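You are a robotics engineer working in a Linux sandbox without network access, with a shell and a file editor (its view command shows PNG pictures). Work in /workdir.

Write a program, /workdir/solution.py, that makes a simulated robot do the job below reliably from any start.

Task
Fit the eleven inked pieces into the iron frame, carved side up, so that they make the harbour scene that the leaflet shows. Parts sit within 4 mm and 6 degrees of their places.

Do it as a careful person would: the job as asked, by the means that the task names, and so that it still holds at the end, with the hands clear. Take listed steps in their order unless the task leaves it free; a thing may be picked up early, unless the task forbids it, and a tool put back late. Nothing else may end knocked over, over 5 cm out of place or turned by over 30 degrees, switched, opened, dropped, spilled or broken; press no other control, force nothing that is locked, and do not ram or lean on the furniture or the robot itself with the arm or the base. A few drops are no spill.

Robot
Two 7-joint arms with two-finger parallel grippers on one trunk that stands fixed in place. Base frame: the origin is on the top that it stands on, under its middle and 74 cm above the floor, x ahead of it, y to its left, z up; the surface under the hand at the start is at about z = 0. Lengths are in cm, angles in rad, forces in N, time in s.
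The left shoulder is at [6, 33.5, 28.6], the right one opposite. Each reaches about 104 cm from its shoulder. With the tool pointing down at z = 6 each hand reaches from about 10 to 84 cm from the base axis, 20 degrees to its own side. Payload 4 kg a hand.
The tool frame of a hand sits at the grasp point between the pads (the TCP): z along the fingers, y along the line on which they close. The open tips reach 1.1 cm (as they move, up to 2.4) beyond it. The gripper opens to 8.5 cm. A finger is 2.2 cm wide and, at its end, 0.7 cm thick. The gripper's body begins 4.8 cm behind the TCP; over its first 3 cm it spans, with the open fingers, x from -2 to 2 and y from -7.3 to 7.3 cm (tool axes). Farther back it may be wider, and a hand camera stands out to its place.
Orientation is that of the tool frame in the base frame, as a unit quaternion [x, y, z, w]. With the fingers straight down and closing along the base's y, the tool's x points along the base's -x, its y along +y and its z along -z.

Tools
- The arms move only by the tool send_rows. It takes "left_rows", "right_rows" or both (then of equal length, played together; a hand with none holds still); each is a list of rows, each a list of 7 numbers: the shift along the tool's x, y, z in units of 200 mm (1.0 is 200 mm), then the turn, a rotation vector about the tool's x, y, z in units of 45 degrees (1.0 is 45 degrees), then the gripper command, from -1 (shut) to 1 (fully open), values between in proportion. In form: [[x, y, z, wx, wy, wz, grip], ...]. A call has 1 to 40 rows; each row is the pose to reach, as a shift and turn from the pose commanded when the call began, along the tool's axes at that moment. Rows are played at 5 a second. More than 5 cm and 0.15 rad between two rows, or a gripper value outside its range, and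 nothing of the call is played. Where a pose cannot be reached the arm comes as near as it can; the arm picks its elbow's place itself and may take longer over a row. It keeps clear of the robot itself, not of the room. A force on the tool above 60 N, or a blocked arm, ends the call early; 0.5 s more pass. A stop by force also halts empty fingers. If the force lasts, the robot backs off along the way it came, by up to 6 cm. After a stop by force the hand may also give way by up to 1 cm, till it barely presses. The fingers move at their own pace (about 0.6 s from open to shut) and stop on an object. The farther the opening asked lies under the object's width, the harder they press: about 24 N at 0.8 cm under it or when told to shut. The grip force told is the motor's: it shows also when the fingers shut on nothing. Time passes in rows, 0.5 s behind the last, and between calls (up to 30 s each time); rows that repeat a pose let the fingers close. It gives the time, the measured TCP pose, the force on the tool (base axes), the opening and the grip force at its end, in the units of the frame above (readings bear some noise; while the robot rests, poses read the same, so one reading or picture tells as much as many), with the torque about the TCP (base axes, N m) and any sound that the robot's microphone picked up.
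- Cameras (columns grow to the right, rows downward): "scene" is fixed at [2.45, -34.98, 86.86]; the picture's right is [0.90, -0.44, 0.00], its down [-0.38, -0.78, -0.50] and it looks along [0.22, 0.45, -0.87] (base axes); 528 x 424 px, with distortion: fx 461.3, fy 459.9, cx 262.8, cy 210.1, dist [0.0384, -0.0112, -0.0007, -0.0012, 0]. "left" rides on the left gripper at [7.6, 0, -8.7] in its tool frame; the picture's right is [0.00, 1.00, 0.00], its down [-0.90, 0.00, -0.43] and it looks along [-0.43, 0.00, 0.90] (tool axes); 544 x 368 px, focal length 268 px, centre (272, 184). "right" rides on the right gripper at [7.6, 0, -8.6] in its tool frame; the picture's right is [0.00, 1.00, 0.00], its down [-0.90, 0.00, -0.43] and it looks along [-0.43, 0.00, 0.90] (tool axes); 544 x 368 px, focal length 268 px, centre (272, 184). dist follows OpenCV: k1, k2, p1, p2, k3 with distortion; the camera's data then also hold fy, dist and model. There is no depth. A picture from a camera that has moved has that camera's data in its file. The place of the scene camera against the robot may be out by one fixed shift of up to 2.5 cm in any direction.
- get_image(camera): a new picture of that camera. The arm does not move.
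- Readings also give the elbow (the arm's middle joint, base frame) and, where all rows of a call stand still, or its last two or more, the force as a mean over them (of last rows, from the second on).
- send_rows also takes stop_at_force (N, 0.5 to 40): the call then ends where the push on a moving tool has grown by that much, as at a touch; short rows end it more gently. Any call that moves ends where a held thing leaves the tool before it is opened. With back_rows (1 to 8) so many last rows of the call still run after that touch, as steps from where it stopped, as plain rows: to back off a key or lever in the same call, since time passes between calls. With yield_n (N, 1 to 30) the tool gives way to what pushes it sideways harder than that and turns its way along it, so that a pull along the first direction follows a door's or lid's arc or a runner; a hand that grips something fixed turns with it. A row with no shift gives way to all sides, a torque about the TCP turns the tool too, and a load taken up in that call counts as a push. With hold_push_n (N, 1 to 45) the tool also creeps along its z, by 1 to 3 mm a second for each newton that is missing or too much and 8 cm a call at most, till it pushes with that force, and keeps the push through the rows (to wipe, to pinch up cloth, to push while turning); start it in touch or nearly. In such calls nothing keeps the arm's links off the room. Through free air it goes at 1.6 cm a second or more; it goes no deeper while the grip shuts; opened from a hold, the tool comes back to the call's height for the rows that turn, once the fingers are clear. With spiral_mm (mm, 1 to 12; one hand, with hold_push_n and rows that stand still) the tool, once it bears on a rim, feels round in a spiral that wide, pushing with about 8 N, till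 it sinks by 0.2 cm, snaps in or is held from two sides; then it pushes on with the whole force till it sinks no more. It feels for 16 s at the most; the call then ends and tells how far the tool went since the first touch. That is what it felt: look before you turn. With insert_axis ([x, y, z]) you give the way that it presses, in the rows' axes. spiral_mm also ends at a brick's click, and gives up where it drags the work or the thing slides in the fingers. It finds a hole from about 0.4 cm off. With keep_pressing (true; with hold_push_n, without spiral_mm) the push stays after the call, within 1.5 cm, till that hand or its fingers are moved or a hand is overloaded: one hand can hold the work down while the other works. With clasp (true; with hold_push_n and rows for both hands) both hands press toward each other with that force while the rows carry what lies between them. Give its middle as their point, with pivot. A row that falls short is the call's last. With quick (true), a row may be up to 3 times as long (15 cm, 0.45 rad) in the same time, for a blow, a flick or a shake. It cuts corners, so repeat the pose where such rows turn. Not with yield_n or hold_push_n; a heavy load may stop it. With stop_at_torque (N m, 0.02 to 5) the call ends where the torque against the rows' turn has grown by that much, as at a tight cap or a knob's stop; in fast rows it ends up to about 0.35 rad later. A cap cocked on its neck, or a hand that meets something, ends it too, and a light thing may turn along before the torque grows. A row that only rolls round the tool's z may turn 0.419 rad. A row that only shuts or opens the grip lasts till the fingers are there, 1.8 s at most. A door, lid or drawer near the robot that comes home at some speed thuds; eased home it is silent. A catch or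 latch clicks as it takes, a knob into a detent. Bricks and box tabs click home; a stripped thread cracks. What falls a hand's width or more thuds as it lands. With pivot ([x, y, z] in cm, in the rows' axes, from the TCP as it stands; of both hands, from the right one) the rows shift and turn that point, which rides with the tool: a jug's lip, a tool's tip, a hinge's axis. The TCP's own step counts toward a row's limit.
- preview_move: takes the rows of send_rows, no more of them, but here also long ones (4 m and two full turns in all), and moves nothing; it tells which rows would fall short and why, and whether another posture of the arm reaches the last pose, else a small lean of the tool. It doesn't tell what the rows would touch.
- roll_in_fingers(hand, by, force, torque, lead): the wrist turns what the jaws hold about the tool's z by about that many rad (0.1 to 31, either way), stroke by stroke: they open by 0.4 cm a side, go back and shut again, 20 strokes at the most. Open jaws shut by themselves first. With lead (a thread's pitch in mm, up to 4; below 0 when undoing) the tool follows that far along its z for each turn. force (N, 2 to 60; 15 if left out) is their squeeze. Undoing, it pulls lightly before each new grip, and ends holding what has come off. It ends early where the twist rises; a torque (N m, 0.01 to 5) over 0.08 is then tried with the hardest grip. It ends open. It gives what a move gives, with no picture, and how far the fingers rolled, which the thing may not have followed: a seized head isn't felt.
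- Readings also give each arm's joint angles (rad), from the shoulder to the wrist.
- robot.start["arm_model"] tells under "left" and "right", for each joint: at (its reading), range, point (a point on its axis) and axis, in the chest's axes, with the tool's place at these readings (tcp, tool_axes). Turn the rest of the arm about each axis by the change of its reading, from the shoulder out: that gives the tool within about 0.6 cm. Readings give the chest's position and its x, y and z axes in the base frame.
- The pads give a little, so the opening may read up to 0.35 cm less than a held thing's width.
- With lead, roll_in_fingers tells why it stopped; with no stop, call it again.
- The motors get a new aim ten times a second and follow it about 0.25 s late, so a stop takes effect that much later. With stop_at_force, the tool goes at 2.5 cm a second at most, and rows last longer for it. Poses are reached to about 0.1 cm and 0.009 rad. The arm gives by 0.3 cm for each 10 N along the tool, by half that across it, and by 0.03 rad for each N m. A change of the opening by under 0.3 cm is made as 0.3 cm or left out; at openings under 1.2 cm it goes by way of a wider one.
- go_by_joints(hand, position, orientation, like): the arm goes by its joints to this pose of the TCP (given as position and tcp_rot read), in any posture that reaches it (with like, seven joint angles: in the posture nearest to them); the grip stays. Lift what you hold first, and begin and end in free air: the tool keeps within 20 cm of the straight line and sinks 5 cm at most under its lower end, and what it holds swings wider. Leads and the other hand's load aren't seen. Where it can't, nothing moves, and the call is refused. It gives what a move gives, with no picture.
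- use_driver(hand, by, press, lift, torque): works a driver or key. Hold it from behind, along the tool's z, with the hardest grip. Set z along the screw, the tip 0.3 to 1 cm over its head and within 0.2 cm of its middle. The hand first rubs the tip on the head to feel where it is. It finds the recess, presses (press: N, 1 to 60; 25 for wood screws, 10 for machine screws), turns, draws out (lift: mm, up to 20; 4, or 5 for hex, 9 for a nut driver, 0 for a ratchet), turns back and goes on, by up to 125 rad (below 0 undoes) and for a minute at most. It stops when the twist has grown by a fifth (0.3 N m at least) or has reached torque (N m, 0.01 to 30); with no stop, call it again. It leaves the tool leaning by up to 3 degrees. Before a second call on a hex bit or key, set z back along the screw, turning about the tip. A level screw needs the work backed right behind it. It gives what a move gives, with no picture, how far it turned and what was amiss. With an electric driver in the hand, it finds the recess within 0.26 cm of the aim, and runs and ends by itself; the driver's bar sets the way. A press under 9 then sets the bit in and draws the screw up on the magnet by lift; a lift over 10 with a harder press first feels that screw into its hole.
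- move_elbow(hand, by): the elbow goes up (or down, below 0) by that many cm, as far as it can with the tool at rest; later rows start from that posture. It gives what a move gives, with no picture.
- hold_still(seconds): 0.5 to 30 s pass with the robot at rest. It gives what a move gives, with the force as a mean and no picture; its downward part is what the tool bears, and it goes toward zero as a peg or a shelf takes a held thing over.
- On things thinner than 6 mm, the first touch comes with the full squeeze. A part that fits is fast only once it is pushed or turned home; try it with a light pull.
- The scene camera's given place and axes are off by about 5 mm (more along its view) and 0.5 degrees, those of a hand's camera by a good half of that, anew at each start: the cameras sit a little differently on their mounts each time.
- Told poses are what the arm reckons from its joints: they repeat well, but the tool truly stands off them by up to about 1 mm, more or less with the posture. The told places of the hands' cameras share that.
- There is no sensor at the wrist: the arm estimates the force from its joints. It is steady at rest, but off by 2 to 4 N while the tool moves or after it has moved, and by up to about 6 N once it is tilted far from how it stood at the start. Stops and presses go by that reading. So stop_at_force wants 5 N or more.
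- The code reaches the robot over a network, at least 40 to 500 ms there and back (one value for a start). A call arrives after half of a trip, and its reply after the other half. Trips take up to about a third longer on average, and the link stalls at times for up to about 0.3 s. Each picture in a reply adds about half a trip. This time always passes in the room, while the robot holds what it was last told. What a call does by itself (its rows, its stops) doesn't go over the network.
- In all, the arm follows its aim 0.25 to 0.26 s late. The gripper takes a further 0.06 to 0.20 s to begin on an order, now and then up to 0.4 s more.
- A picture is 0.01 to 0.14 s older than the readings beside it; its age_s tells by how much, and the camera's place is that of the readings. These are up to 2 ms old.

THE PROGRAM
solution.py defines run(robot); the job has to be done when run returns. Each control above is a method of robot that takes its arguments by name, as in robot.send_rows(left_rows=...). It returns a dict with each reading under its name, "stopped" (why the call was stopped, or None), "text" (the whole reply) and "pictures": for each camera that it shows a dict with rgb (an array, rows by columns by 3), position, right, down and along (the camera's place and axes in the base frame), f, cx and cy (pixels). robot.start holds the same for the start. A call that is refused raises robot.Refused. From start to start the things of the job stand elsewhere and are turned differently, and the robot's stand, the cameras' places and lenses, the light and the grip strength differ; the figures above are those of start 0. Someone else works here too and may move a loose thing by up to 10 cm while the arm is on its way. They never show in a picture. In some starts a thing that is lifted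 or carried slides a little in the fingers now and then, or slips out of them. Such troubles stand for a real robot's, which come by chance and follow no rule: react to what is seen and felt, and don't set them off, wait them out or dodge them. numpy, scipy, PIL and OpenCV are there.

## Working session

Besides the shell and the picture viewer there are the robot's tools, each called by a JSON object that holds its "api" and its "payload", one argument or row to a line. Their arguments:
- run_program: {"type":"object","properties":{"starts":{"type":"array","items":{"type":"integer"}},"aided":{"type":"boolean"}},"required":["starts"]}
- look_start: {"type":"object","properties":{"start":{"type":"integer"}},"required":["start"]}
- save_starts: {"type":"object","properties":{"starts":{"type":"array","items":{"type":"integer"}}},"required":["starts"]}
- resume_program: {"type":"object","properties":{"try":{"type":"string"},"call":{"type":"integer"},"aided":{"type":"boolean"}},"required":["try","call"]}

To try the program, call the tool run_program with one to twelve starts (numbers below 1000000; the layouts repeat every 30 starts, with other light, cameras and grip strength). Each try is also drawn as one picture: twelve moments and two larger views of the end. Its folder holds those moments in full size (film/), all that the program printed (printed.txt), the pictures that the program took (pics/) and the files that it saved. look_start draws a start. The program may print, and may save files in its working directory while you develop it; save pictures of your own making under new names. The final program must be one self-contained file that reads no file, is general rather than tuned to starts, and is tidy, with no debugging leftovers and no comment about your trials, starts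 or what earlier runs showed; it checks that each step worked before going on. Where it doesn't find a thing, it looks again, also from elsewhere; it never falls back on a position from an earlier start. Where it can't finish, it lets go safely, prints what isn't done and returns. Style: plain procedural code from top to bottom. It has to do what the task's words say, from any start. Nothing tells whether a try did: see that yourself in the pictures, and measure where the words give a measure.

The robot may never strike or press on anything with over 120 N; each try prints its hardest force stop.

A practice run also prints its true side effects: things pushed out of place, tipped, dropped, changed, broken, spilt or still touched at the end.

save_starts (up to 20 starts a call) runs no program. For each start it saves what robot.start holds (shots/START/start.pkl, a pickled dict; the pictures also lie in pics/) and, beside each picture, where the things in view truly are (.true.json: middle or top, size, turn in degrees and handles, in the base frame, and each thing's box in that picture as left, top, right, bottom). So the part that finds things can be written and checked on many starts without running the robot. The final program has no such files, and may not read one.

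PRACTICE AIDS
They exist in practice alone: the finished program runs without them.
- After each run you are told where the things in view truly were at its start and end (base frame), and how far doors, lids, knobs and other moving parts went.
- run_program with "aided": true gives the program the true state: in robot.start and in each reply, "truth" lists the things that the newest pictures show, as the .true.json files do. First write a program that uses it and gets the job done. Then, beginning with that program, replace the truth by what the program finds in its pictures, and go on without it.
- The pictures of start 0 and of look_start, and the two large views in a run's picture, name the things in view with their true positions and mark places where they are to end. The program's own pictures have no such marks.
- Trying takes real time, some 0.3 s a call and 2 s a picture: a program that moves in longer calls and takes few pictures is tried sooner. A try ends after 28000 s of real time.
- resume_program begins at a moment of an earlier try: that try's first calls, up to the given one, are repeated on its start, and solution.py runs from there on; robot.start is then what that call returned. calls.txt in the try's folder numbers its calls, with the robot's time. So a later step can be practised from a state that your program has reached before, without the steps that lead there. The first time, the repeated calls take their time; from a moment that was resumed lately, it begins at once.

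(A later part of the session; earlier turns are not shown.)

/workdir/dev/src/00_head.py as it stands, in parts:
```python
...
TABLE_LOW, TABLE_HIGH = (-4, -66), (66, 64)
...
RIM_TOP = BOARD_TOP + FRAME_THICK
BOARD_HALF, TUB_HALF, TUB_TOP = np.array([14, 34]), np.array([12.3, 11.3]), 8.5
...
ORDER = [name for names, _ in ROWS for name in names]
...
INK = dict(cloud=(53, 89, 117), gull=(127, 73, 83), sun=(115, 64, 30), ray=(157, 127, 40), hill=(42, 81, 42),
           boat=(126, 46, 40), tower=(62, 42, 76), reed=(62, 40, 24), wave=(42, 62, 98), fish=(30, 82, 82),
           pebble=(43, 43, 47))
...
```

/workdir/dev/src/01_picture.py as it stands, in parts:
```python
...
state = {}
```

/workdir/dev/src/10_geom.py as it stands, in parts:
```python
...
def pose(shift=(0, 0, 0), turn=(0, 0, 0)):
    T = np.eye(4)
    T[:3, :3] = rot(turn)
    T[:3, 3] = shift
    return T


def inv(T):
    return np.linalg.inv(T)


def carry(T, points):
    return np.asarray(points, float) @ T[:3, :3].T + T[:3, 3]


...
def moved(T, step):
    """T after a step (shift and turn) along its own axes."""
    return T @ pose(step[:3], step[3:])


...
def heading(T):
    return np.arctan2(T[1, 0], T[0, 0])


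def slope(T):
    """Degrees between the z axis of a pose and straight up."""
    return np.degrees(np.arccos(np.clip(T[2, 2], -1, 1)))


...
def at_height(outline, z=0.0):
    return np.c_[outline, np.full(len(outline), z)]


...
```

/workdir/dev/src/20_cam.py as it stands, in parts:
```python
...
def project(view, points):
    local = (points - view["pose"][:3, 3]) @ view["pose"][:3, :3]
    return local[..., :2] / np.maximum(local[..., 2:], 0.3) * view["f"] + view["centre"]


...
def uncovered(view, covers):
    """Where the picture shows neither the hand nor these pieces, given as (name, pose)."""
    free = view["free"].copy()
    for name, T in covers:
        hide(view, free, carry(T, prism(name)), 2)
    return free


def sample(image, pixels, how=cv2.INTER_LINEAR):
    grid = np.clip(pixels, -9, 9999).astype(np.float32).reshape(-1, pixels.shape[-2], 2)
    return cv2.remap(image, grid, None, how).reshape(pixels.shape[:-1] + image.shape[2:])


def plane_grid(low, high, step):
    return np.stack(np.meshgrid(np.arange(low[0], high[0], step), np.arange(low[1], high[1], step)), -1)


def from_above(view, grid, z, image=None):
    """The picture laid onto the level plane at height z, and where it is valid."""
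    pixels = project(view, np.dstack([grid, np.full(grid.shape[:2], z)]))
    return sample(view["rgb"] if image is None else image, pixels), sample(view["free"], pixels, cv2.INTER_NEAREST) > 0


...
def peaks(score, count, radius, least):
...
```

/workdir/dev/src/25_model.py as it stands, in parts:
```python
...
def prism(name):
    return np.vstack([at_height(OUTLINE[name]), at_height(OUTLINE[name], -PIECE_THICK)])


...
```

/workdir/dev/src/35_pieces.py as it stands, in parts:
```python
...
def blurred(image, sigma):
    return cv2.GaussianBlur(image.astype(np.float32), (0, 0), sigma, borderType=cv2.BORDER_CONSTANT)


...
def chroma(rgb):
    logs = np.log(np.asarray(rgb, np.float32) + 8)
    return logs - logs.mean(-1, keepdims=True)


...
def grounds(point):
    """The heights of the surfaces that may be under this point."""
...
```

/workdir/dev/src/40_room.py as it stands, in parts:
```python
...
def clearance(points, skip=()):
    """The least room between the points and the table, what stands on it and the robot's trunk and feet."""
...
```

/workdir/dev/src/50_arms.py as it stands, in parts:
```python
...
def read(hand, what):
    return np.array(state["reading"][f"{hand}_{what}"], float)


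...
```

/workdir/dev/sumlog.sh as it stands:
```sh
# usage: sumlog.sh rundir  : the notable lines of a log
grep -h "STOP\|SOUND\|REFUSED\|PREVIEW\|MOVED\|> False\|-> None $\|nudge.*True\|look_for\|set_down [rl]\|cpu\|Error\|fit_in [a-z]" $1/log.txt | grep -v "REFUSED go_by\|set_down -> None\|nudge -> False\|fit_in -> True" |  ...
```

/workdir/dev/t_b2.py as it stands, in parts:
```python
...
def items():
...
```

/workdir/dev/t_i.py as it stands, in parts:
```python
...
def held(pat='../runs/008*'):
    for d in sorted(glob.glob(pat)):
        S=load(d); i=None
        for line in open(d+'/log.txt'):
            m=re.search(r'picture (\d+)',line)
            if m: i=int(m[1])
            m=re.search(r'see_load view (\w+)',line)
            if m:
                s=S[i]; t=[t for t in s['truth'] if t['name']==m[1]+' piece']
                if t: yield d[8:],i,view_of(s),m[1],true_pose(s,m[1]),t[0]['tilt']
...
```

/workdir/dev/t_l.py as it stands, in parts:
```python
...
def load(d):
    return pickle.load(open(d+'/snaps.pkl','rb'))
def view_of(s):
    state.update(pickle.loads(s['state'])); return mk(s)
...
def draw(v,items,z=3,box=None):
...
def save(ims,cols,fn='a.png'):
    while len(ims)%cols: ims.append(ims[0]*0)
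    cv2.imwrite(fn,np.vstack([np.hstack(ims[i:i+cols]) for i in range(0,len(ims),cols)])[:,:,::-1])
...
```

{"api": "run_program", "payload": {
  "starts": [25,26,1,3,18,19,20,28],
  "aided": true
}}

```text
start 25: the program ran to its end; ended at 679 s after 270 calls; force stops 0; side effects: none; picture: runs/011_start25/film.png
truly, at the start (base frame, cm): iron frame middle [19.3, -2.5, 1.6], turned 95.0 degrees; reed piece middle [43.3, 3.6, 2.0], turned 25.0 degrees; wave piece middle [34.0, 35.6, 1.5], turned -54.0 degrees; fish piece middle [21.7, -30.4, 2.0], turned -98.0 degrees; pebble piece middle [32.5, 15.5, 2.0], turned -102.0 degrees; hill piece middle [16.9, 23.1, 1.7], turned 170.0 degrees; boat piece middle [31.8, -33.2, 2.0], turned -15.0 degrees; tower piece middle [42.0, 13.5, 2.0], turned -81.0 degrees; cloud piece middle [33.1, -2.8, 2.0], turned -178.0 degrees; gull piece middle [16.3, 14.9, 1.5], turned -25.0 degrees; sun piece middle [27.3, -20.5, 2.0], turned 25.0 degrees; ray piece middle [29.9, 24.9, 2.0], turned 15.0 degrees; puzzle block leaflet middle [58.1, 1.0, 13.3], turned -90.0 degrees; yellow t-shirt middle [42.2, -49.7, 3.5], its own corners (two of the hem, then the upper outer ends) [[34.5, -50.4, 0.5], [41.7, -49.5, 0.6], [47.3, -59.8, 0.5], [36.8, -42.2, 0.5]], the middle of its top edge [50.8, -52.1, 0.9], 21% lying open; washing tub middle [42.0, -51.0, 4.3], turned -90.0 degrees; puzzle work board middle [32.5, -1.0, 0.5], turned -90.0 degrees
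truly, at the end (base frame, cm): iron frame middle [19.3, -2.5, 1.6], turned 95.0 degrees; reed piece middle [14.7, 3.1, 2.4], turned -85.0 degrees; wave piece middle [15.0, -0.7, 2.4], turned -85.0 degrees; fish piece middle [15.3, -5.0, 2.4], turned -85.0 degrees; pebble piece middle [15.7, -8.9, 2.4], turned -85.0 degrees; hill piece middle [18.9, 2.9, 2.4], turned -85.0 degrees; boat piece middle [19.4, -2.5, 2.4], turned -85.0 degrees; tower piece middle [19.8, -7.8, 2.4], turned -85.0 degrees; cloud piece middle [22.9, 3.9, 2.4], turned -85.0 degrees; gull piece middle [23.3, 0.0, 2.4], turned -85.0 degrees; sun piece middle [23.7, -4.3, 2.4], turned -85.0 degrees; ray piece middle [24.0, -8.1, 2.4], turned -85.0 degrees; yellow t-shirt middle [42.2, -49.7, 3.5], its own corners (two of the hem, then the upper outer ends) [[34.5, -50.4, 0.5], [41.7, -49.5, 0.6], [47.3, -59.8, 0.5], [36.8, -42.2, 0.5]], the middle of its top edge [50.8, -52.1, 0.9], 21% lying open; washing tub middle [42.0, -51.0, 4.3], turned -90.0 degrees; puzzle work board middle [32.5, -1.0, 0.5], turned -90.0 degrees
All pieces are in place.

start 26: the program ran to its end; ended at 625 s after 260 calls; force stops 0; side effects: none; picture: runs/011_start26/film.png
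truly, at the start (base frame, cm): iron frame middle [23.7, 5.6, 1.6], turned -24.0 degrees; reed piece middle [48.3, 2.6, 2.0], turned -83.0 degrees; wave piece middle [50.9, 39.6, 2.0], turned 174.0 degrees; fish piece middle [29.0, -22.2, 2.0], turned -164.0 degrees; pebble piece middle [39.3, 22.6, 2.0], turned -40.0 degrees; hill piece middle [22.8, 36.7, 1.8], turned 158.0 degrees; boat piece middle [47.7, -15.9, 2.0], turned -72.0 degrees; tower piece middle [47.0, 25.5, 2.0], turned -98.0 degrees; cloud piece middle [49.0, -7.4, 2.0], turned -75.0 degrees; gull piece middle [21.8, 21.7, 1.6], turned 150.0 degrees; sun piece middle [13.0, -10.3, 1.1], turned -68.0 degrees; ray piece middle [39.0, 41.6, 2.0], turned -157.0 degrees; puzzle block leaflet middle [63.3, 8.0, 13.3], turned -90.0 degrees; puzzle work board middle [37.5, 9.0, 0.5], turned -90.0 degrees; yellow t-shirt middle [47.3, -39.7, 3.5], its own corners (two of the hem, then the upper outer ends) [[39.5, -40.4, 0.5], [46.7, -39.4, 0.6], [52.3, -49.8, 0.5], [41.9, -32.1, 0.5]], the middle of its top edge [55.8, -42.1, 0.9], 21% lying open; washing tub middle [47.0, -41.0, 4.3], turned -90.0 degrees
truly, at the end (base frame, cm): iron frame middle [23.7, 5.6, 1.6], turned -24.0 degrees; reed piece middle [16.4, 4.4, 2.4], turned -24.0 degrees; wave piece middle [19.9, 2.7, 2.4], turned -24.0 degrees; fish piece middle [23.9, 1.0, 2.4], turned -24.0 degrees; pebble piece middle [27.5, -0.6, 2.4], turned -24.0 degrees; hill piece middle [18.8, 7.9, 2.4], turned -24.0 degrees; boat piece middle [23.7, 5.6, 2.4], turned -24.0 degrees; tower piece middle [28.6, 3.5, 2.4], turned -24.0 degrees; cloud piece middle [19.8, 11.9, 2.4], turned -24.0 degrees; gull piece middle [23.4, 10.4, 2.4], turned -24.0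 degrees; sun piece middle [27.3, 8.6, 2.4], turned -24.0 degrees; ray piece middle [30.7, 7.1, 2.4], turned -24.0 degrees; yellow t-shirt middle [47.3, -39.7, 3.5], its own corners (two of the hem, then the upper outer ends) [[39.5, -40.4, 0.5], [46.7, -39.4, 0.6], [52.3, -49.8, 0.5], [41.9, -32.1, 0.5]], the middle of its top edge [55.8, -42.1, 0.9], 21% lying open; washing tub middle [47.0, -41.0, 4.3], turned -90.0 degrees; puzzle work board middle [37.5, 9.0, 0.5], turned -90.0 degrees
All pieces are in place.

start 1: the program ran to its end; ended at 988 s after 423 calls; force stops 0; side effects: none; picture: runs/011_start1/film.png
truly, at the start (base frame, cm): iron frame middle [30.0, 14.0, 1.6], turned -90.0 degrees; reed piece middle [32.5, -2.5, 2.0], turned -82.0 degrees; wave piece middle [44.9, 50.1, 1.5], turned -34.0 degrees; fish piece middle [11.5, -15.1, 1.1], turned 92.0 degrees; pebble piece middle [41.8, 35.6, 2.0], turned -36.0 degrees; hill piece middle [21.0, 40.6, 2.0], turned 80.0 degrees; boat piece middle [35.8, -12.7, 2.0], turned -99.0 degrees; tower piece middle [44.2, 24.4, 2.0], turned 99.0 degrees; cloud piece middle [42.5, 5.3, 2.0], turned 110.0 degrees; gull piece middle [10.4, 23.7, 1.1], turned -126.0 degrees; ray piece middle [32.1, 44.6, 2.0], turned 23.0 degrees; puzzle block leaflet middle [59.2, 17.1, 13.3], turned -90.0 degrees; puzzle work board middle [32.5, 14.0, 0.5], turned -90.0 degrees; yellow t-shirt middle [42.2, -34.7, 3.5], its own corners (two of the hem, then the upper outer ends) [[34.5, -35.4, 0.5], [41.7, -34.5, 0.6], [47.3, -44.8, 0.5], [36.8, -27.2, 0.5]], the middle of its top edge [50.8, -37.1, 0.9], 21% lying open; washing tub middle [42.0, -36.0, 4.3], turned -90.0 degrees
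truly, at the end (base frame, cm): iron frame middle [30.0, 14.0, 1.6], turned -90.0 degrees; reed piece middle [25.9, 20.0, 2.4], turned -90.0 degrees; wave piece middle [25.7, 16.2, 2.4], turned -90.0 degrees; fish piece middle [25.9, 11.9, 2.4], turned -91.0 degrees; pebble piece middle [25.7, 7.9, 2.4], turned -90.0 degrees; hill piece middle [30.1, 19.5, 2.4], turned -90.0 degrees; boat piece middle [30.1, 14.1, 2.4], turned -90.0 degrees; tower piece middle [30.1, 8.8, 2.4], turned -90.0 degrees; cloud piece middle [40.5, 15.6, 2.0], turned -160.0 degrees; gull piece middle [34.2, 16.3, 2.4], turned -90.0 degrees; sun piece middle [34.2, 11.9, 2.4], turned -90.0 degrees; ray piece middle [34.2, 7.9, 2.4], turned -90.0 degrees; yellow t-shirt middle [42.2, -34.7, 3.5], its own corners (two of the hem, then the upper outer ends) [[34.5, -35.4, 0.5], [41.7, -34.5, 0.6], [47.3, -44.8, 0.5], [36.8, -27.2, 0.5]], the middle of its top edge [50.8, -37.1, 0.9], 21% lying open; washing tub middle [42.0, -36.0, 4.3], turned -90.0 degrees; puzzle work board middle [32.5, 14.0, 0.5], turned -90.0 degrees; puzzle block leaflet middle [59.2, 17.1, 13.3], turned -90.0 degrees
Not done: these pieces are not in place: cloud

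start 3: the program ran to its end; ended at 902 s after 353 calls; force stops 0; side effects: none; picture: runs/011_start3/film.png
truly, at the start (base frame, cm): iron frame middle [24.5, 15.7, 1.6], turned 1.0 degrees; reed piece middle [36.2, 2.6, 2.0], turned 106.0 degrees; wave piece middle [52.3, 46.4, 1.8], turned 46.0 degrees; fish piece middle [29.8, -21.0, 1.7], turned -5.0 degrees; pebble piece middle [40.7, 21.4, 2.0], turned 113.0 degrees; hill piece middle [28.2, 40.9, 2.0], turned 6.0 degrees; boat piece middle [45.9, -18.7, 2.0], turned -166.0 degrees; tower piece middle [48.7, 34.2, 2.0], turned -83.0 degrees; cloud piece middle [47.6, 7.0, 2.0], turned 35.0 degrees; gull piece middle [26.0, 31.6, 2.0], turned -42.0 degrees; ray piece middle [40.0, 37.8, 2.0], turned 42.0 degrees; puzzle block leaflet middle [64.3, 15.1, 13.3], turned -89.0 degrees; puzzle work board middle [37.7, 13.9, 0.5], turned -90.0 degrees; yellow t-shirt middle [47.2, -34.7, 3.5], its own corners (two of the hem, then the upper outer ends) [[39.5, -35.4, 0.5], [46.7, -34.5, 0.6], [52.3, -44.8, 0.5], [41.8, -27.2, 0.5]], the middle of its top edge [55.8, -37.1, 0.9], 21% lying open; washing tub middle [47.0, -36.0, 4.3], turned -90.0 degrees; brown carton left bottom flap middle [50.8, -24.0, 71.8], turned to 0.0 degrees (shut 90.0, open 0.0)
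truly, at the end (base frame, cm): iron frame middle [24.5, 15.7, 1.6], turned 1.0 degrees; reed piece middle [30.5, 20.0, 2.4], turned -179.0 degrees; wave piece middle [26.6, 20.0, 2.4], turned -179.0 degrees; fish piece middle [22.4, 19.9, 2.4], turned -179.0 degrees; pebble piece middle [18.4, 19.8, 2.4], turned -179.0 degrees; hill piece middle [30.0, 15.8, 2.4], turned -179.0 degrees; boat piece middle [24.6, 15.7, 2.4], turned -179.0 degrees; tower piece middle [19.3, 15.6, 2.4], turned -179.0 degrees; cloud piece middle [30.7, 11.6, 2.4], turned -179.0 degrees; gull piece middle [26.8, 11.6, 2.4], turned -179.0 degrees; sun piece middle [22.3, 11.5, 2.4], turned -179.0 degrees; ray piece middle [18.5, 11.4, 2.4], turned -180.0 degrees; yellow t-shirt middle [47.2, -34.7, 3.5], its own corners (two of the hem, then the upper outer ends) [[39.5, -35.4, 0.5], [46.7, -34.5, 0.6], [52.3, -44.8, 0.5], [41.8, -27.2, 0.5]], the middle of its top edge [55.8, -37.1, 0.9], 21% lying open; washing tub middle [47.0, -36.0, 4.3], turned -90.0 degrees; puzzle work board middle [37.7, 13.9, 0.5], turned -90.0 degrees
truly, parts that move: brown carton left bottom flap turns from 90 (shut) to 0 (open) degrees: 0 at the start, 0 to 0 on the way, 0 at the end
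All pieces are in place.

start 18: the program ran to its end; ended at 663 s after 273 calls; force stops 0; side effects: none; picture: runs/011_start18/film.png
truly, at the start (base frame, cm): iron frame middle [35.0, 4.0, 1.6], turned -90.0 degrees; reed piece middle [43.0, -14.0, 2.0], turned 108.0 degrees; wave piece middle [47.8, 35.3, 2.0], turned -76.0 degrees; fish piece middle [22.6, -30.5, 1.7], turned 148.0 degrees; pebble piece middle [37.5, 20.5, 2.0], turned -102.0 degrees; hill piece middle [24.1, 31.3, 2.0], turned 27.0 degrees; boat piece middle [44.4, -25.0, 2.0], turned -8.0 degrees; tower piece middle [47.0, 20.5, 2.0], turned -98.0 degrees; cloud piece middle [49.1, 2.5, 2.0], turned 56.0 degrees; gull piece middle [14.4, 19.5, 1.1], turned -120.0 degrees; sun piece middle [10.3, -4.2, 1.1], turned 16.0 degrees; ray piece middle [34.0, 37.7, 2.0], turned 7.0 degrees; yellow t-shirt middle [47.3, -44.7, 3.5], its own corners (two of the hem, then the upper outer ends) [[39.5, -45.4, 0.5], [46.7, -44.4, 0.6], [52.4, -54.8, 0.5], [41.9, -37.1, 0.5]], the middle of its top edge [55.8, -47.1, 0.9], 21% lying open; washing tub middle [47.0, -46.0, 4.3], turned -90.0 degrees; puzzle work board middle [37.5, 4.0, 0.5], turned -90.0 degrees; puzzle block leaflet middle [64.3, 0.3, 13.3], turned -91.0 degrees
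truly, at the end (base frame, cm): iron frame middle [35.0, 4.0, 1.6], turned -90.0 degrees; reed piece middle [30.9, 10.1, 2.4], turned -90.0 degrees; wave piece middle [30.8, 6.3, 2.4], turned -89.0 degrees; fish piece middle [30.9, 1.9, 2.4], turned -91.0 degrees; pebble piece middle [30.8, -2.1, 2.4], turned -90.0 degrees; hill piece middle [35.0, 9.5, 2.4], turned -90.0 degrees; boat piece middle [35.1, 4.1, 2.4], turned -90.0 degrees; tower piece middle [35.0, -1.4, 2.4], turned -91.0 degrees; cloud piece middle [39.2, 10.1, 2.4], turned -90.0 degrees; gull piece middle [39.2, 6.3, 2.4], turned -90.0 degrees; sun piece middle [39.3, 1.9, 2.4], turned -90.0 degrees; ray piece middle [39.2, -2.1, 2.4], turned -90.0 degrees; yellow t-shirt middle [47.3, -44.7, 3.5], its own corners (two of the hem, then the upper outer ends) [[39.5, -45.4, 0.5], [46.7, -44.4, 0.6], [52.4, -54.8, 0.5], [41.9, -37.1, 0.5]], the middle of its top edge [55.8, -47.1, 0.9], 21% lying open; washing tub middle [47.0, -46.0, 4.3], turned -90.0 degrees
All pieces are in place.

start 19: the program ran to its end; ended at 1344 s after 752 calls; force stops 0; side effects: none; picture: runs/011_start19/film.png
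truly, at the start (base frame, cm): iron frame middle [30.0, 9.0, 1.6], turned -90.0 degrees; reed piece middle [32.5, -7.5, 2.0], turned -82.0 degrees; wave piece middle [42.9, 46.5, 1.1], turned 132.0 degrees; fish piece middle [13.0, -23.9, 1.1], turned 118.0 degrees; pebble piece middle [43.6, 29.1, 2.0], turned 80.0 degrees; hill piece middle [20.5, 29.5, 2.0], turned 102.0 degrees; boat piece middle [33.8, -22.6, 2.0], turned -90.0 degrees; tower piece middle [44.6, 5.1, 2.0], turned -176.0 degrees; cloud piece middle [44.3, -13.6, 2.0], turned 106.0 degrees; gull piece middle [14.1, 17.9, 1.1], turned 70.0 degrees; sun piece middle [11.6, -6.4, 1.1], turned -89.0 degrees; ray piece middle [30.6, 43.7, 1.8], turned 41.0 degrees; puzzle block leaflet middle [58.8, 9.0, 13.3], turned -90.0 degrees; yellow t-shirt middle [42.2, -39.7, 3.5], its own corners (two of the hem, then the upper outer ends) [[34.5, -40.4, 0.5], [41.7, -39.5, 0.6], [47.3, -49.8, 0.5], [36.8, -32.2, 0.5]], the middle of its top edge [50.8, -42.1, 0.9], 21% lying open; washing tub middle [42.0, -41.0, 4.3], turned -90.0 degrees; puzzle work board middle [32.5, 9.0, 0.5], turned -90.0 degrees
truly, at the end (base frame, cm): iron frame middle [30.0, 9.0, 1.6], turned -90.0 degrees; fish piece middle [19.7, 4.0, 2.0], turned -91.0 degrees; pebble piece middle [25.8, 3.5, 2.4], turned -90.0 degrees; tower piece middle [30.1, 3.8, 2.4], turned -90.0 degrees; cloud piece middle [34.3, 15.1, 2.4], turned -90.0 degrees; ray piece middle [34.3, 3.0, 2.4], turned -90.0 degrees; yellow t-shirt middle [42.2, -39.7, 3.5], its own corners (two of the hem, then the upper outer ends) [[34.5, -40.4, 0.5], [41.7, -39.5, 0.6], [47.3, -49.8, 0.5], [36.8, -32.2, 0.5]], the middle of its top edge [50.8, -42.1,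 0.9], 21% lying open; washing tub middle [42.0, -41.0, 4.3], turned -90.0 degrees; puzzle work board middle [32.5, 9.0, 0.5], turned -90.0 degrees
Not done: these pieces are not in place: wave, fish, pebble

start 20: the program ran to its end; ended at 619 s after 274 calls; force stops 0; side effects: none; picture: runs/011_start20/film.png
truly, at the start (base frame, cm): iron frame middle [30.0, 9.0, 1.6], turned -90.0 degrees; reed piece middle [32.5, -7.5, 2.0], turned -82.0 degrees; wave piece middle [46.5, 45.0, 1.5], turned -94.0 degrees; fish piece middle [10.9, -20.4, 1.1], turned -160.0 degrees; pebble piece middle [44.3, 12.6, 2.0], turned 29.0 degrees; hill piece middle [17.5, 36.1, 1.8], turned 132.0 degrees; boat piece middle [42.2, -18.8, 2.0], turned 149.0 degrees; tower piece middle [31.8, 26.8, 2.0], turned 160.0 degrees; cloud piece middle [44.0, -1.6, 2.0], turned 32.0 degrees; gull piece middle [12.5, 24.4, 1.1], turned -97.0 degrees; sun piece middle [13.9, 6.6, 1.1], turned 146.0 degrees; ray piece middle [45.1, 36.1, 2.0], turned -34.0 degrees; puzzle block leaflet middle [58.6, 9.1, 13.3], turned -89.0 degrees; puzzle work board middle [32.5, 9.0, 0.5], turned -90.0 degrees; yellow t-shirt middle [42.3, -39.7, 3.5], its own corners (two of the hem, then the upper outer ends) [[34.5, -40.4, 0.5], [41.7, -39.4, 0.6], [47.3, -49.8, 0.5], [36.9, -32.1, 0.5]], the middle of its top edge [50.8, -42.1, 0.9], 21% lying open; washing tub middle [42.0, -41.0, 4.3], turned -90.0 degrees
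truly, at the end (base frame, cm): iron frame middle [30.0, 9.0, 1.6], turned -90.0 degrees; reed piece middle [25.9, 15.1, 2.4], turned -90.0 degrees; wave piece middle [25.8, 11.3, 2.4], turned -90.0 degrees; fish piece middle [25.9, 7.0, 2.4], turned -90.0 degrees; pebble piece middle [25.8, 2.9, 2.4], turned -89.0 degrees; hill piece middle [30.0, 14.5, 2.4], turned -90.0 degrees; boat piece middle [30.1, 9.1, 2.4], turned -90.0 degrees; tower piece middle [30.0, 3.8, 2.4], turned -90.0 degrees; cloud piece middle [34.2, 15.1, 2.4], turned -90.0 degrees; gull piece middle [34.2, 11.2, 2.4], turned -90.0 degrees; sun piece middle [34.2, 6.8, 2.4], turned -90.0 degrees; ray piece middle [34.2, 2.9, 2.4], turned -90.0 degrees; yellow t-shirt middle [42.3, -39.7, 3.5], its own corners (two of the hem, then the upper outer ends) [[34.5, -40.4, 0.5], [41.7, -39.4, 0.6], [47.3, -49.8, 0.5], [36.9, -32.1, 0.5]], the middle of its top edge [50.8, -42.1, 0.9], 21% lying open; washing tub middle [42.0, -41.0, 4.3], turned -90.0 degrees; puzzle work board middle [32.5, 9.0, 0.5], turned -90.0 degrees
All pieces are in place.

start 28: the program ran to its end; ended at 573 s after 244 calls; force stops 0; side effects: none; picture: runs/011_start28/film.png
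truly, at the start (base frame, cm): iron frame middle [35.0, -6.0, 1.6], turned -90.0 degrees; reed piece middle [48.6, -1.8, 2.0], turned -75.0 degrees; wave piece middle [44.2, 30.3, 1.5], turned -168.0 degrees; fish piece middle [29.7, -42.4, 1.1], turned -101.0 degrees; pebble piece middle [37.5, 10.5, 2.0], turned -102.0 degrees; hill piece middle [26.2, 13.9, 2.0], turned 79.0 degrees; boat piece middle [47.7, -31.3, 2.0], turned -40.0 degrees; tower piece middle [47.1, 16.4, 2.0], turned 165.0 degrees; cloud piece middle [39.5, -22.5, 2.0], turned 126.0 degrees; gull piece middle [17.2, 9.4, 1.1], turned 157.0 degrees; sun piece middle [26.3, -23.6, 2.0], turned 139.0 degrees; ray piece middle [37.5, 21.0, 2.0], turned -78.0 degrees; puzzle block leaflet middle [63.6, -6.3, 13.3], turned -92.0 degrees; yellow t-shirt middle [47.2, -54.7, 3.5], its own corners (two of the hem, then the upper outer ends) [[39.5, -55.4, 0.5], [46.7, -54.5, 0.6], [52.3, -64.8, 0.5], [41.8, -47.2, 0.5]], the middle of its top edge [55.8, -57.1, 0.9], 21% lying open; puzzle work board middle [37.5, -6.0, 0.5], turned -90.0 degrees; washing tub middle [47.0, -56.0, 4.3], turned -90.0 degrees
truly, at the end (base frame, cm): iron frame middle [35.0, -6.0, 1.6], turned -90.0 degrees; reed piece middle [30.8, 0.1, 2.4], turned -90.0 degrees; wave piece middle [30.8, -3.7, 2.4], turned -90.0 degrees; fish piece middle [30.9, -7.9, 2.4], turned -90.0 degrees; pebble piece middle [30.8, -11.9, 2.4], turned -90.0 degrees; hill piece middle [35.1, -0.6, 2.4], turned -90.0 degrees; boat piece middle [35.0, -5.9, 2.4], turned -90.0 degrees; tower piece middle [35.1, -11.3, 2.4], turned -90.0 degrees; cloud piece middle [39.2, 0.1, 2.4], turned -90.0 degrees; gull piece middle [39.2, -3.7, 2.4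], turned -90.0 degrees; sun piece middle [39.2, -8.3, 2.4], turned -90.0 degrees; ray piece middle [39.3, -12.1, 2.4], turned -90.0 degrees; yellow t-shirt middle [47.2, -54.7, 3.5], its own corners (two of the hem, then the upper outer ends) [[39.5, -55.4, 0.5], [46.7, -54.5, 0.6], [52.3, -64.8, 0.5], [41.8, -47.2, 0.5]], the middle of its top edge [55.8, -57.1, 0.9], 21% lying open; washing tub middle [47.0, -56.0, 4.3], turned -90.0 degrees; puzzle work board middle [37.5, -6.0, 0.5], turned -90.0 degrees
All pieces are in place.
```

```bash
cd /workdir; cp solution.py dev/sol_011.py; awk '/fit_in cloud/{f=1} /fit_in gull/{exit} f' runs/011_start1/log.txt | sed 's/  */ /g' | cut -c1-150 | head -42; echo; sh dev/sumlog.sh runs/011_start19 120 | awk '/fit_in reed/{f=1} f' | head -40
```

```text
 149.2 fit_in cloud
 149.2 nudge right cloud
 149.2 nudge -> False 
 149.2 best_grasp cloud <42.76 5.38 2.30 h109.2 s1.6> 0 -> (left (0, 0.7, 0, 0))
 183.7 #45 picture 20 left
 183.7 see_piece view cloud -> True <42.47 5.47 3.00 h109.6 s0.0> true ([42.5, 5.3, 2.0], 110.0, 0)
 183.7 pick left cloud (0, 0.7, 0, 0)
 189.6 #50 picture 21 left
 189.6 see_load view cloud <-0.22 0.00 1.47 h-179.8 s-0.1> -> <-0.36 -0.07 1.68 h-179.8 s-1.6> delta <0.14 -0.07 -0.20 h-0.0 s1.6> err [-0.34 -0.09 0.
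 192.8 pick -> <-0.22 -0.08 1.47 h-179.9 s-0.1> 
 192.8 place left cloud <-0.22 -0.08 1.47 h-179.9 s-0.1>
 192.8 STOP call 52 go_by_joints stopped (left hand): the held thing left the tool; the commanded pose is now the measured one
 197.0 travel left <34.08 20.05 8.86 h90.0 s-0.5> (cloud <-0.22 -0.08 1.47 h-179.9 s-0.1>) -> False 
 197.0 place -> False 
 197.0 #53 picture 22 left
 197.0 see_piece view cloud -> False 
 197.0 look_for cloud left
 203.8 #56 picture 23 left
 203.8 see_piece view cloud -> False 
 210.2 #58 picture 24 left
 212.8 #60 picture 25 left
 215.9 #62 picture 26 left
 219.2 #64 picture 27 left
 226.3 #66 picture 28 right
 229.0 #68 picture 29 right
 231.9 #70 picture 30 right
 234.9 #72 picture 31 right
 243.0 #74 picture 32 left
 245.7 #76 picture 33 left
 249.1 #78 picture 34 left
 252.2 #80 picture 35 left
 259.5 #82 picture 36 right
 262.0 #84 picture 37 right
 265.2 #86 picture 38 right
 268.2 #88 picture 39 right
 268.2 look_for -> False 
 268.2 fit_in -> False 

 473.6 fit_in reed
 499.9 fit_in wave
 516.5 STOP call 216 go_by_joints stopped (left hand): the held thing left the tool; the commanded pose is now the measu
 527.1 travel left <25.62 10.85 8.90 h90.3 s-0.1> (wave <-0.03 -0.03 1.46 h-179.6 s-0.1>) -> False 
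 527.1 place -> False 
 560.1 nudge -> True 
 560.1 fit_in -> False 
 560.1 fit_in fish
 589.0 set_down left fish <0.26 0.02 0.99 h-179.9 s-11.8>
 617.8 STOP call 257 send_rows stopped in row 7 (left hand): the force on the tool changed by as much as was asked; the 
 619.8 glide left <25.57 6.59 6.02 h89.9 s-1.1> <25.82 6.94 6.01 h89.9 s-1.1> <25.82 6.93 5.82 h89.9 s-1.1> -> False 
 621.0 place -> False 
 621.0 set_down left fish <-0.05 -0.05 1.50 h-179.9 s-0.2>
 642.5 STOP call 279 send_rows stopped in row 7 (left hand): the force on the tool changed by as much as was asked; the 
 644.5 glide left <25.58 6.58 6.58 h89.9 s-2.0> <25.83 6.93 6.58 h89.9 s-2.0> <25.83 6.93 5.85 h89.9 s-2.0> -> False 
 645.7 place -> False 
 645.7 set_down left fish <-0.07 0.05 1.48 h-179.9 s-0.2>
 667.5 STOP call 301 send_rows stopped in row 7 (left hand): the force on the tool changed by as much as was asked; the 
 669.5 glide left <25.57 6.57 6.45 h89.9 s-1.2> <25.82 6.92 6.44 h89.9 s-1.2> <25.82 6.92 5.83 h89.9 s-1.2> -> False 
 670.7 place -> False 
 670.7 set_down left fish <-0.07 0.05 1.52 h-179.8 s-0.3>
 692.6 STOP call 323 send_rows stopped in row 7 (left hand): the force on the tool changed by as much as was asked; the 
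 694.7 glide left <25.57 6.62 6.07 h90.0 s-1.1> <25.82 6.97 6.07 h90.0 s-1.1> <25.82 6.97 5.83 h90.0 s-1.1> -> False 
 695.9 place -> False 
 695.9 set_down left fish <-0.05 0.05 1.50 h-179.8 s-0.2>
 717.4 STOP call 345 send_rows stopped in row 7 (left hand): the force on the tool changed by as much as was asked; the 
 719.4 glide left <25.60 6.61 6.06 h90.0 s-1.0> <25.85 6.96 6.05 h90.0 s-1.0> <25.85 6.96 5.84 h90.0 s-1.0> -> False 
 720.6 place -> False 
 720.6 set_down left fish <-0.07 0.08 1.54 h-179.8 s-0.1>
 742.0 STOP call 367 send_rows stopped in row 7 (left hand): the force on the tool changed by as much as was asked; the 
 744.1 glide left <25.61 6.54 6.02 h90.1 s-0.9> <25.86 6.89 6.02 h90.1 s-0.9> <25.86 6.89 5.82 h90.1 s-0.9> -> False 
 745.3 place -> False 
 745.3 set_down left fish <-0.02 0.04 1.48 h-179.7 s-0.3>
 767.3 STOP call 389 send_rows stopped in row 7 (left hand): the force on the tool changed by as much as was asked; the 
 769.2 glide left <25.57 6.55 6.02 h89.6 s-1.1> <25.82 6.90 6.02 h89.6 s-1.1> <25.82 6.90 5.83 h89.6 s-1.1> -> False 
 770.4 place -> False 
 770.4 set_down left fish <-0.03 0.03 1.50 h179.9 s-0.2>
 791.8 STOP call 411 send_rows stopped in row 7 (left hand): the force on the tool changed by as much as was asked; the 
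 793.9 glide left <25.57 6.59 6.01 h89.8 s-0.7> <25.82 6.94 6.01 h89.8 s-0.7> <25.82 6.94 5.82 h89.8 s-0.7> -> False 
 795.0 place -> False 
```

```bash
cd /workdir; awk '/516.5.*STOP/{f=1} /fit_in fish/{exit} f' runs/011_start19/log.txt | sed 's/  */ /g' | cut -c1-170; cd dev; python - <<'E'
from t_l import *
import re
S=load('../runs/011_start1'); ims=[]
for i in (22,23,24,36):
    ims.append(draw(view_of(S[i]),[],1)); print([t for t in S[i]['truth'] if t['name']=='cloud piece'])
S=load('../runs/011_start19'); L=open('../runs/011_start19/log.txt').read()
I=[int(x) for x in re.findall(r'picture (\d+)',L[L.index(' 516.5 '):L.index('fit_in fish')])]
for i in I[:1]+I[-1:]:
    v=view_of(S[i]); ims.append(draw(v,[('wave',state['pieces'].get('wave'),(0,255,0))],1)); print(i,[(t['centre'],t['yaw'],t['tilt']) for t in S[i]['truth'] if t['name']=='wave piece'])
save(ims,3)
E
```

```text
 516.5 STOP call 216 go_by_joints stopped (left hand): the held thing left the tool; the commanded pose is now the measured one
 527.1 travel left <25.62 10.85 8.90 h90.3 s-0.1> (wave <-0.03 -0.03 1.46 h-179.6 s-0.1>) -> False 
 527.1 place -> False 
 527.1 #217 picture 61 left
 527.1 see_piece view wave -> True <25.73 9.86 3.40 h-90.3 s0.0> true ([25.7, 10.0, 2.4], -90.0, 0) OFF <1.37 -0.09 -0.04 h-0.1 s0.2>
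 527.1 nudge right wave
 560.1 nudge -> True 
 560.1 #227 picture 62 right
 560.1 see_piece view wave -> True <25.89 10.04 3.40 h-90.6 s0.0> true ([25.8, 10.0, 2.4], -90.0, 0) OFF <1.15 0.03 -0.01 h-0.4 s0.2>
 560.1 nudge right wave
 560.1 nudge -> False 
 560.1 best_grasp wave <25.89 10.04 3.40 h-90.6 s0.0> 0 -> None
 560.1 nudge right wave
 560.1 nudge -> False 
 560.1 best_grasp wave <25.89 10.04 3.40 h-90.6 s0.0> 0 -> None
 560.1 fit_in -> False 
[{'name': 'cloud piece', 'centre': [40.5, 15.6, 2.0], 'size': [4.6, 4.1, 2.1], 'yaw': -160.0, 'tilt': 180, 'foot_top_z': [0.9, 3.0]}]
[{'name': 'cloud piece', 'centre': [40.5, 15.6, 2.0], 'size': [4.6, 4.1, 2.1], 'yaw': -160.0, 'tilt': 180, 'foot_top_z': [0.9, 3.0]}]
[{'name': 'cloud piece', 'centre': [40.5, 15.6, 2.0], 'size': [4.6, 4.1, 2.1], 'yaw': -160.0, 'tilt': 180, 'foot_top_z': [0.9, 3.0]}]
[{'name': 'cloud piece', 'centre': [40.5, 15.6, 2.0], 'size': [4.6, 4.1, 2.1], 'yaw': -160.0, 'tilt': 180, 'foot_top_z': [0.9, 3.0]}]
61 [([25.7, 10.0, 2.4], -90.0, 0)]
62 [([25.8, 10.0, 2.4], -90.0, 0)]
```

View /workdir/dev/a.png

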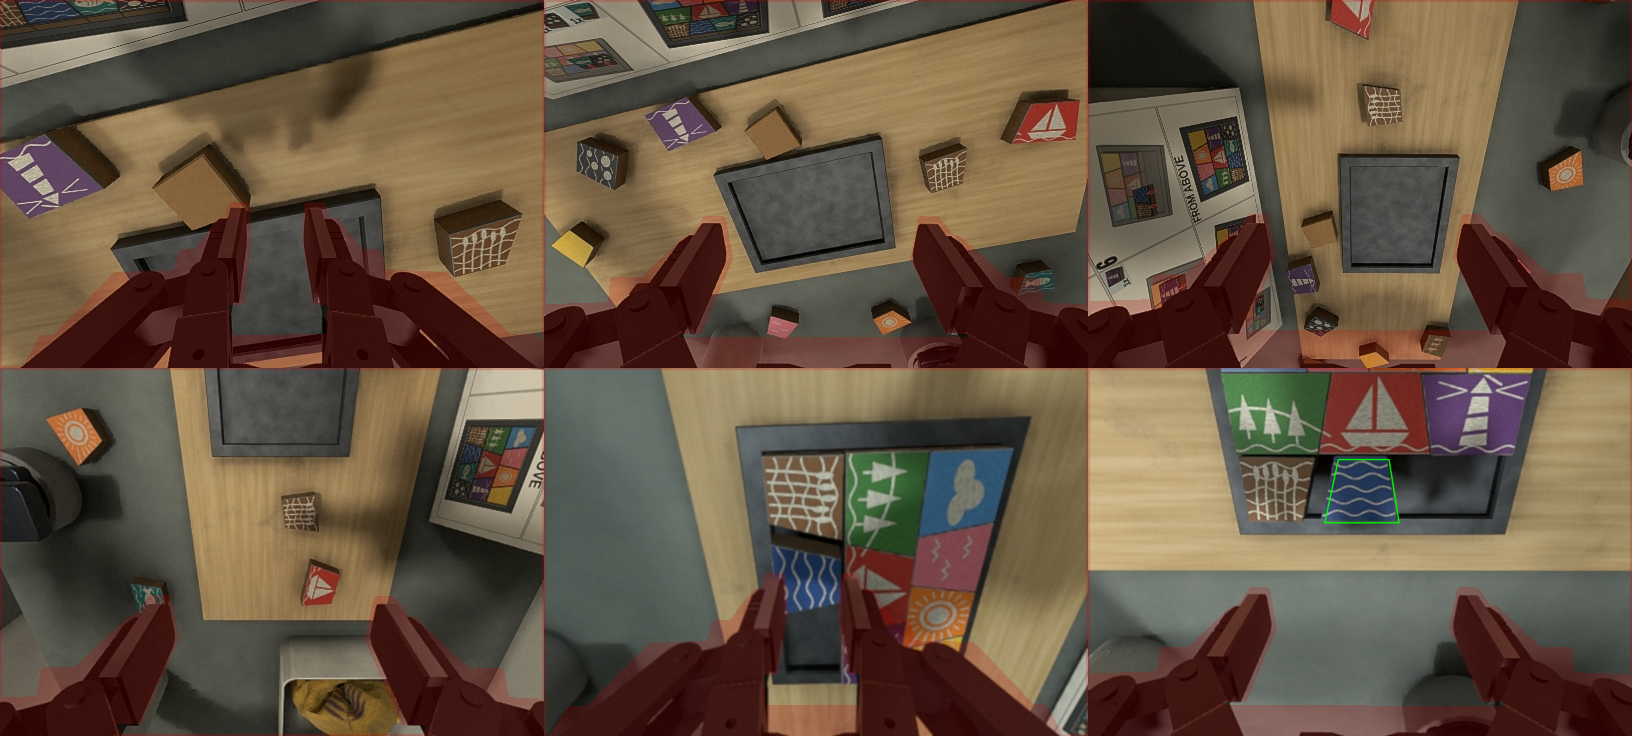

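```bash
cd /workdir/dev; cat > src/37_upset.py <<'E'


# ---------------------------------------------------------------- finding a piece that has tumbled over

def is_upset(T):
    return slope(T) > 50


@lru_cache
def surface(name):
    """Points all over a piece, each with its outward normal times the area it stands for. The first sixth is carved."""
    u, v = (plane_grid((0.5, 0.5), (7, 7), 1).reshape(-1, 2).T / 7)[..., None]
    quads = prism(name)[[(0, 1, 2, 3), (7, 6, 5, 4)] + [(k, k + 4, (k + 1) % 4 + 4, (k + 1) % 4) for k in range(4)], :]
    points = [(a * (1 - u) + b * u) * (1 - v) + (d * (1 - u) + c * u) * v for a, b, c, d in quads]
    return np.vstack(points), np.repeat([np.cross(c - a, d - b) / 2 / len(u) for a, b, c, d in quads], len(u), 0)


@lru_cache
def attitudes(name):
    """The ways to rest on a level surface, as (quarter turns from face up, pose against the spot under the middle)."""
    points, normals = (part.reshape(6, -1, 3).mean(1) for part in surface(name))
    found = []
    for turns, point, normal in zip((2, 0, 1, 1, 1, 1), points, normals):
        turn = Rotation.align_vectors([(0, 0, -1)], [normal])[0]
        found.append((turns, pose(-np.r_[turn.apply(points.mean(0))[:2], turn.apply(point)[2]], turn.as_rotvec())))
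    return sorted(found, key=lambda item: item[0])


def evidence(view, name):
    """How much each pixel looks like bare wood of a piece, which is redder than the board, and like this one's ink."""
    rgb = cv2.GaussianBlur(view["rgb"], (0, 0), 1.0)
    free = uncovered(view, [(other, T) for other, T in state["pieces"].items() if other != name])
    redness = np.log((rgb[..., 0] + 4) / (rgb[..., 1] + 4))
    board = carry(state["room"]["board"], at_height(plane_grid(-BOARD_HALF, BOARD_HALF, 0.7).reshape(-1, 2)))
    pixels = project(view, board)
    on_board = sample(redness, pixels)[sample(free, pixels, cv2.INTER_NEAREST) > 0]
    usual = np.percentile(on_board, 70) if len(on_board) > 100 else 0.18
    wood = np.clip((redness - usual - 0.06) / 0.04, -1, 1)
    ink = np.clip(1.5 - np.sum((chroma(rgb) - chroma(INK[name])) ** 2, 2) / 0.06, -1, 1)
    return cv2.GaussianBlur(np.dstack([wood, ink]) * free[..., None], (0, 0), 1.5).astype(np.float32)


def support(sights, name, poses):
    """For each pose, the evidence summed over the piece's area in the sights (view, evidence), and that area."""
    points, normals = (np.einsum("nij,mj->nmi", poses[:, :3, :3], part) for part in surface(name))
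    points += poses[:, None, :3, 3]
    carved = np.arange(points.shape[1]) < points.shape[1] // 6
    total = area = 0
    for view, image in sights:
        rays = view["pose"][:3, 3] - points
        shown = np.maximum(0, np.sum(normals * rays, 2)) / np.linalg.norm(rays, axis=2)
        seen = sample(image, project(view, points))
        total += np.sum(shown * np.where(carved, seen[..., 1], seen[..., 0]), 1)
        area += np.sum(shown * np.abs(seen).max(2), 1)
    return total, area


def wood_spots(views, name):
    """Where the views show bare wood that belongs to no known piece, the likeliest spot first."""
    grid = plane_grid(TABLE_LOW, TABLE_HIGH, 0.4)
    total, seen = 0, 0
    for view in views:
        flat, valid = from_above(view, grid, RIM_TOP, evidence(view, name)[..., 0].copy())
        total, seen = total + flat * valid, seen + valid
    spots = (np.r_[grid[spot], RIM_TOP] for spot, _ in peaks(blurred(total / (seen + 0.5) + 1, 2.5), 12, 10, 0.7))
    return [spot for spot in spots if clearance(spot[None] + [0, 0, 3], ("frame", *ORDER)) > 1]


def fit_solid(views, name, spot):
    """Pose of a piece near the spot in whatever attitude, by its colours in several views. None if there is none."""
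    sights = [(view, evidence(view, name)) for view in views]
    shifts = plane_grid((-1.6, -1.6), (1.7, 1.7), 0.8).reshape(-1, 2)
    ground, middle = max(grounds(spot)), pose(surface(name)[0].mean(0))
    starts = []
    for (_, attitude), sector in product(attitudes(name), range(4)):
        turns = [pose(turn=(0, 0, angle)) @ attitude for angle in np.radians(90 * sector + np.arange(0, 90, 15))]
        poses = np.array([pose((*(spot[:2] + shift), ground)) @ T for T in turns for shift in shifts])
        scores = support(sights, name, poses)[0]
        starts.append((scores.max(), poses[scores.argmax()]))
    best, best_score = None, 0
    for score, T in sorted(starts, key=lambda start: -start[0])[:12]:
        for size in 0.5 * 0.88 ** np.arange(20):
            steps = np.vstack([np.eye(6), -np.eye(6), np.zeros(6)]) * size * [1, 1, 1, 0.5, 0.5, 0.5]
            poses = T @ middle @ np.array([pose(step[:3], step[3:]) for step in steps]) @ inv(middle)
            scores = support(sights, name, poses)[0]
            bend = np.maximum(2 * scores[12] - scores[:6] - scores[6:12], 1e-6)
            T = moved(T @ middle, 0.6 * np.clip((scores[:6] - scores[6:12]) / (2 * bend), -1, 1) * steps[:6].sum(0)) @ inv(middle)
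        (score,), (area,) = support(sights, name, T[None])
        if score > max(best_score, 0.55 * area, 8 * len(views)):
            best, best_score = T, score
    return best
E
cat > t_u.py <<'E'
from t_l import *
S=load('../runs/011_start1'); V=[view_of(s) for s in S[22:32]]; state['pieces'].pop('cloud',None)
t=time.time(); sp=wood_spots(V[2:],'cloud'); print(sp,time.time()-t)
W=V[:3]; T=fit_solid(W,'cloud',sp[0]); print(T,time.time()-t)
print(carry(T,[0,0,-1.05]),slope(T),np.degrees(heading(T)),support([(v,evidence(v,'cloud')) for v in W],'cloud',T[None]))
def box(v,im,n,T,c=(0,255,0)):
    p=np.round(project(v,carry(T,prism(n)))*16).astype(np.int32)
    cv2.polylines(im,[p[:4]],True,(255,255,0),1,cv2.LINE_AA,4); cv2.polylines(im,[p[4:]],True,c,1,cv2.LINE_AA,4); return im
ims=[box(v,draw(v,[],1),'cloud',T) for v in W]+[np.dstack([(evidence(v,'cloud')+1)*127,np.zeros((368,544))]).astype('uint8') for v in (V[0],V[2],V[6])]
save(ims,3)
E
python t_u.py
```

```text
[array([40.8, 15.6,  2.2])] 0.11454486846923828
[[-0.936 -0.35   0.047 40.54 ]
 [-0.324  0.904  0.28  16.053]
 [-0.141  0.247 -0.959  0.75 ]
 [ 0.     0.     0.     1.   ]] 1.294269323348999
[40.49  15.758  1.756] 163.474103234586 -160.91511979533917 (array([37.463]), array([55.318]))
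```

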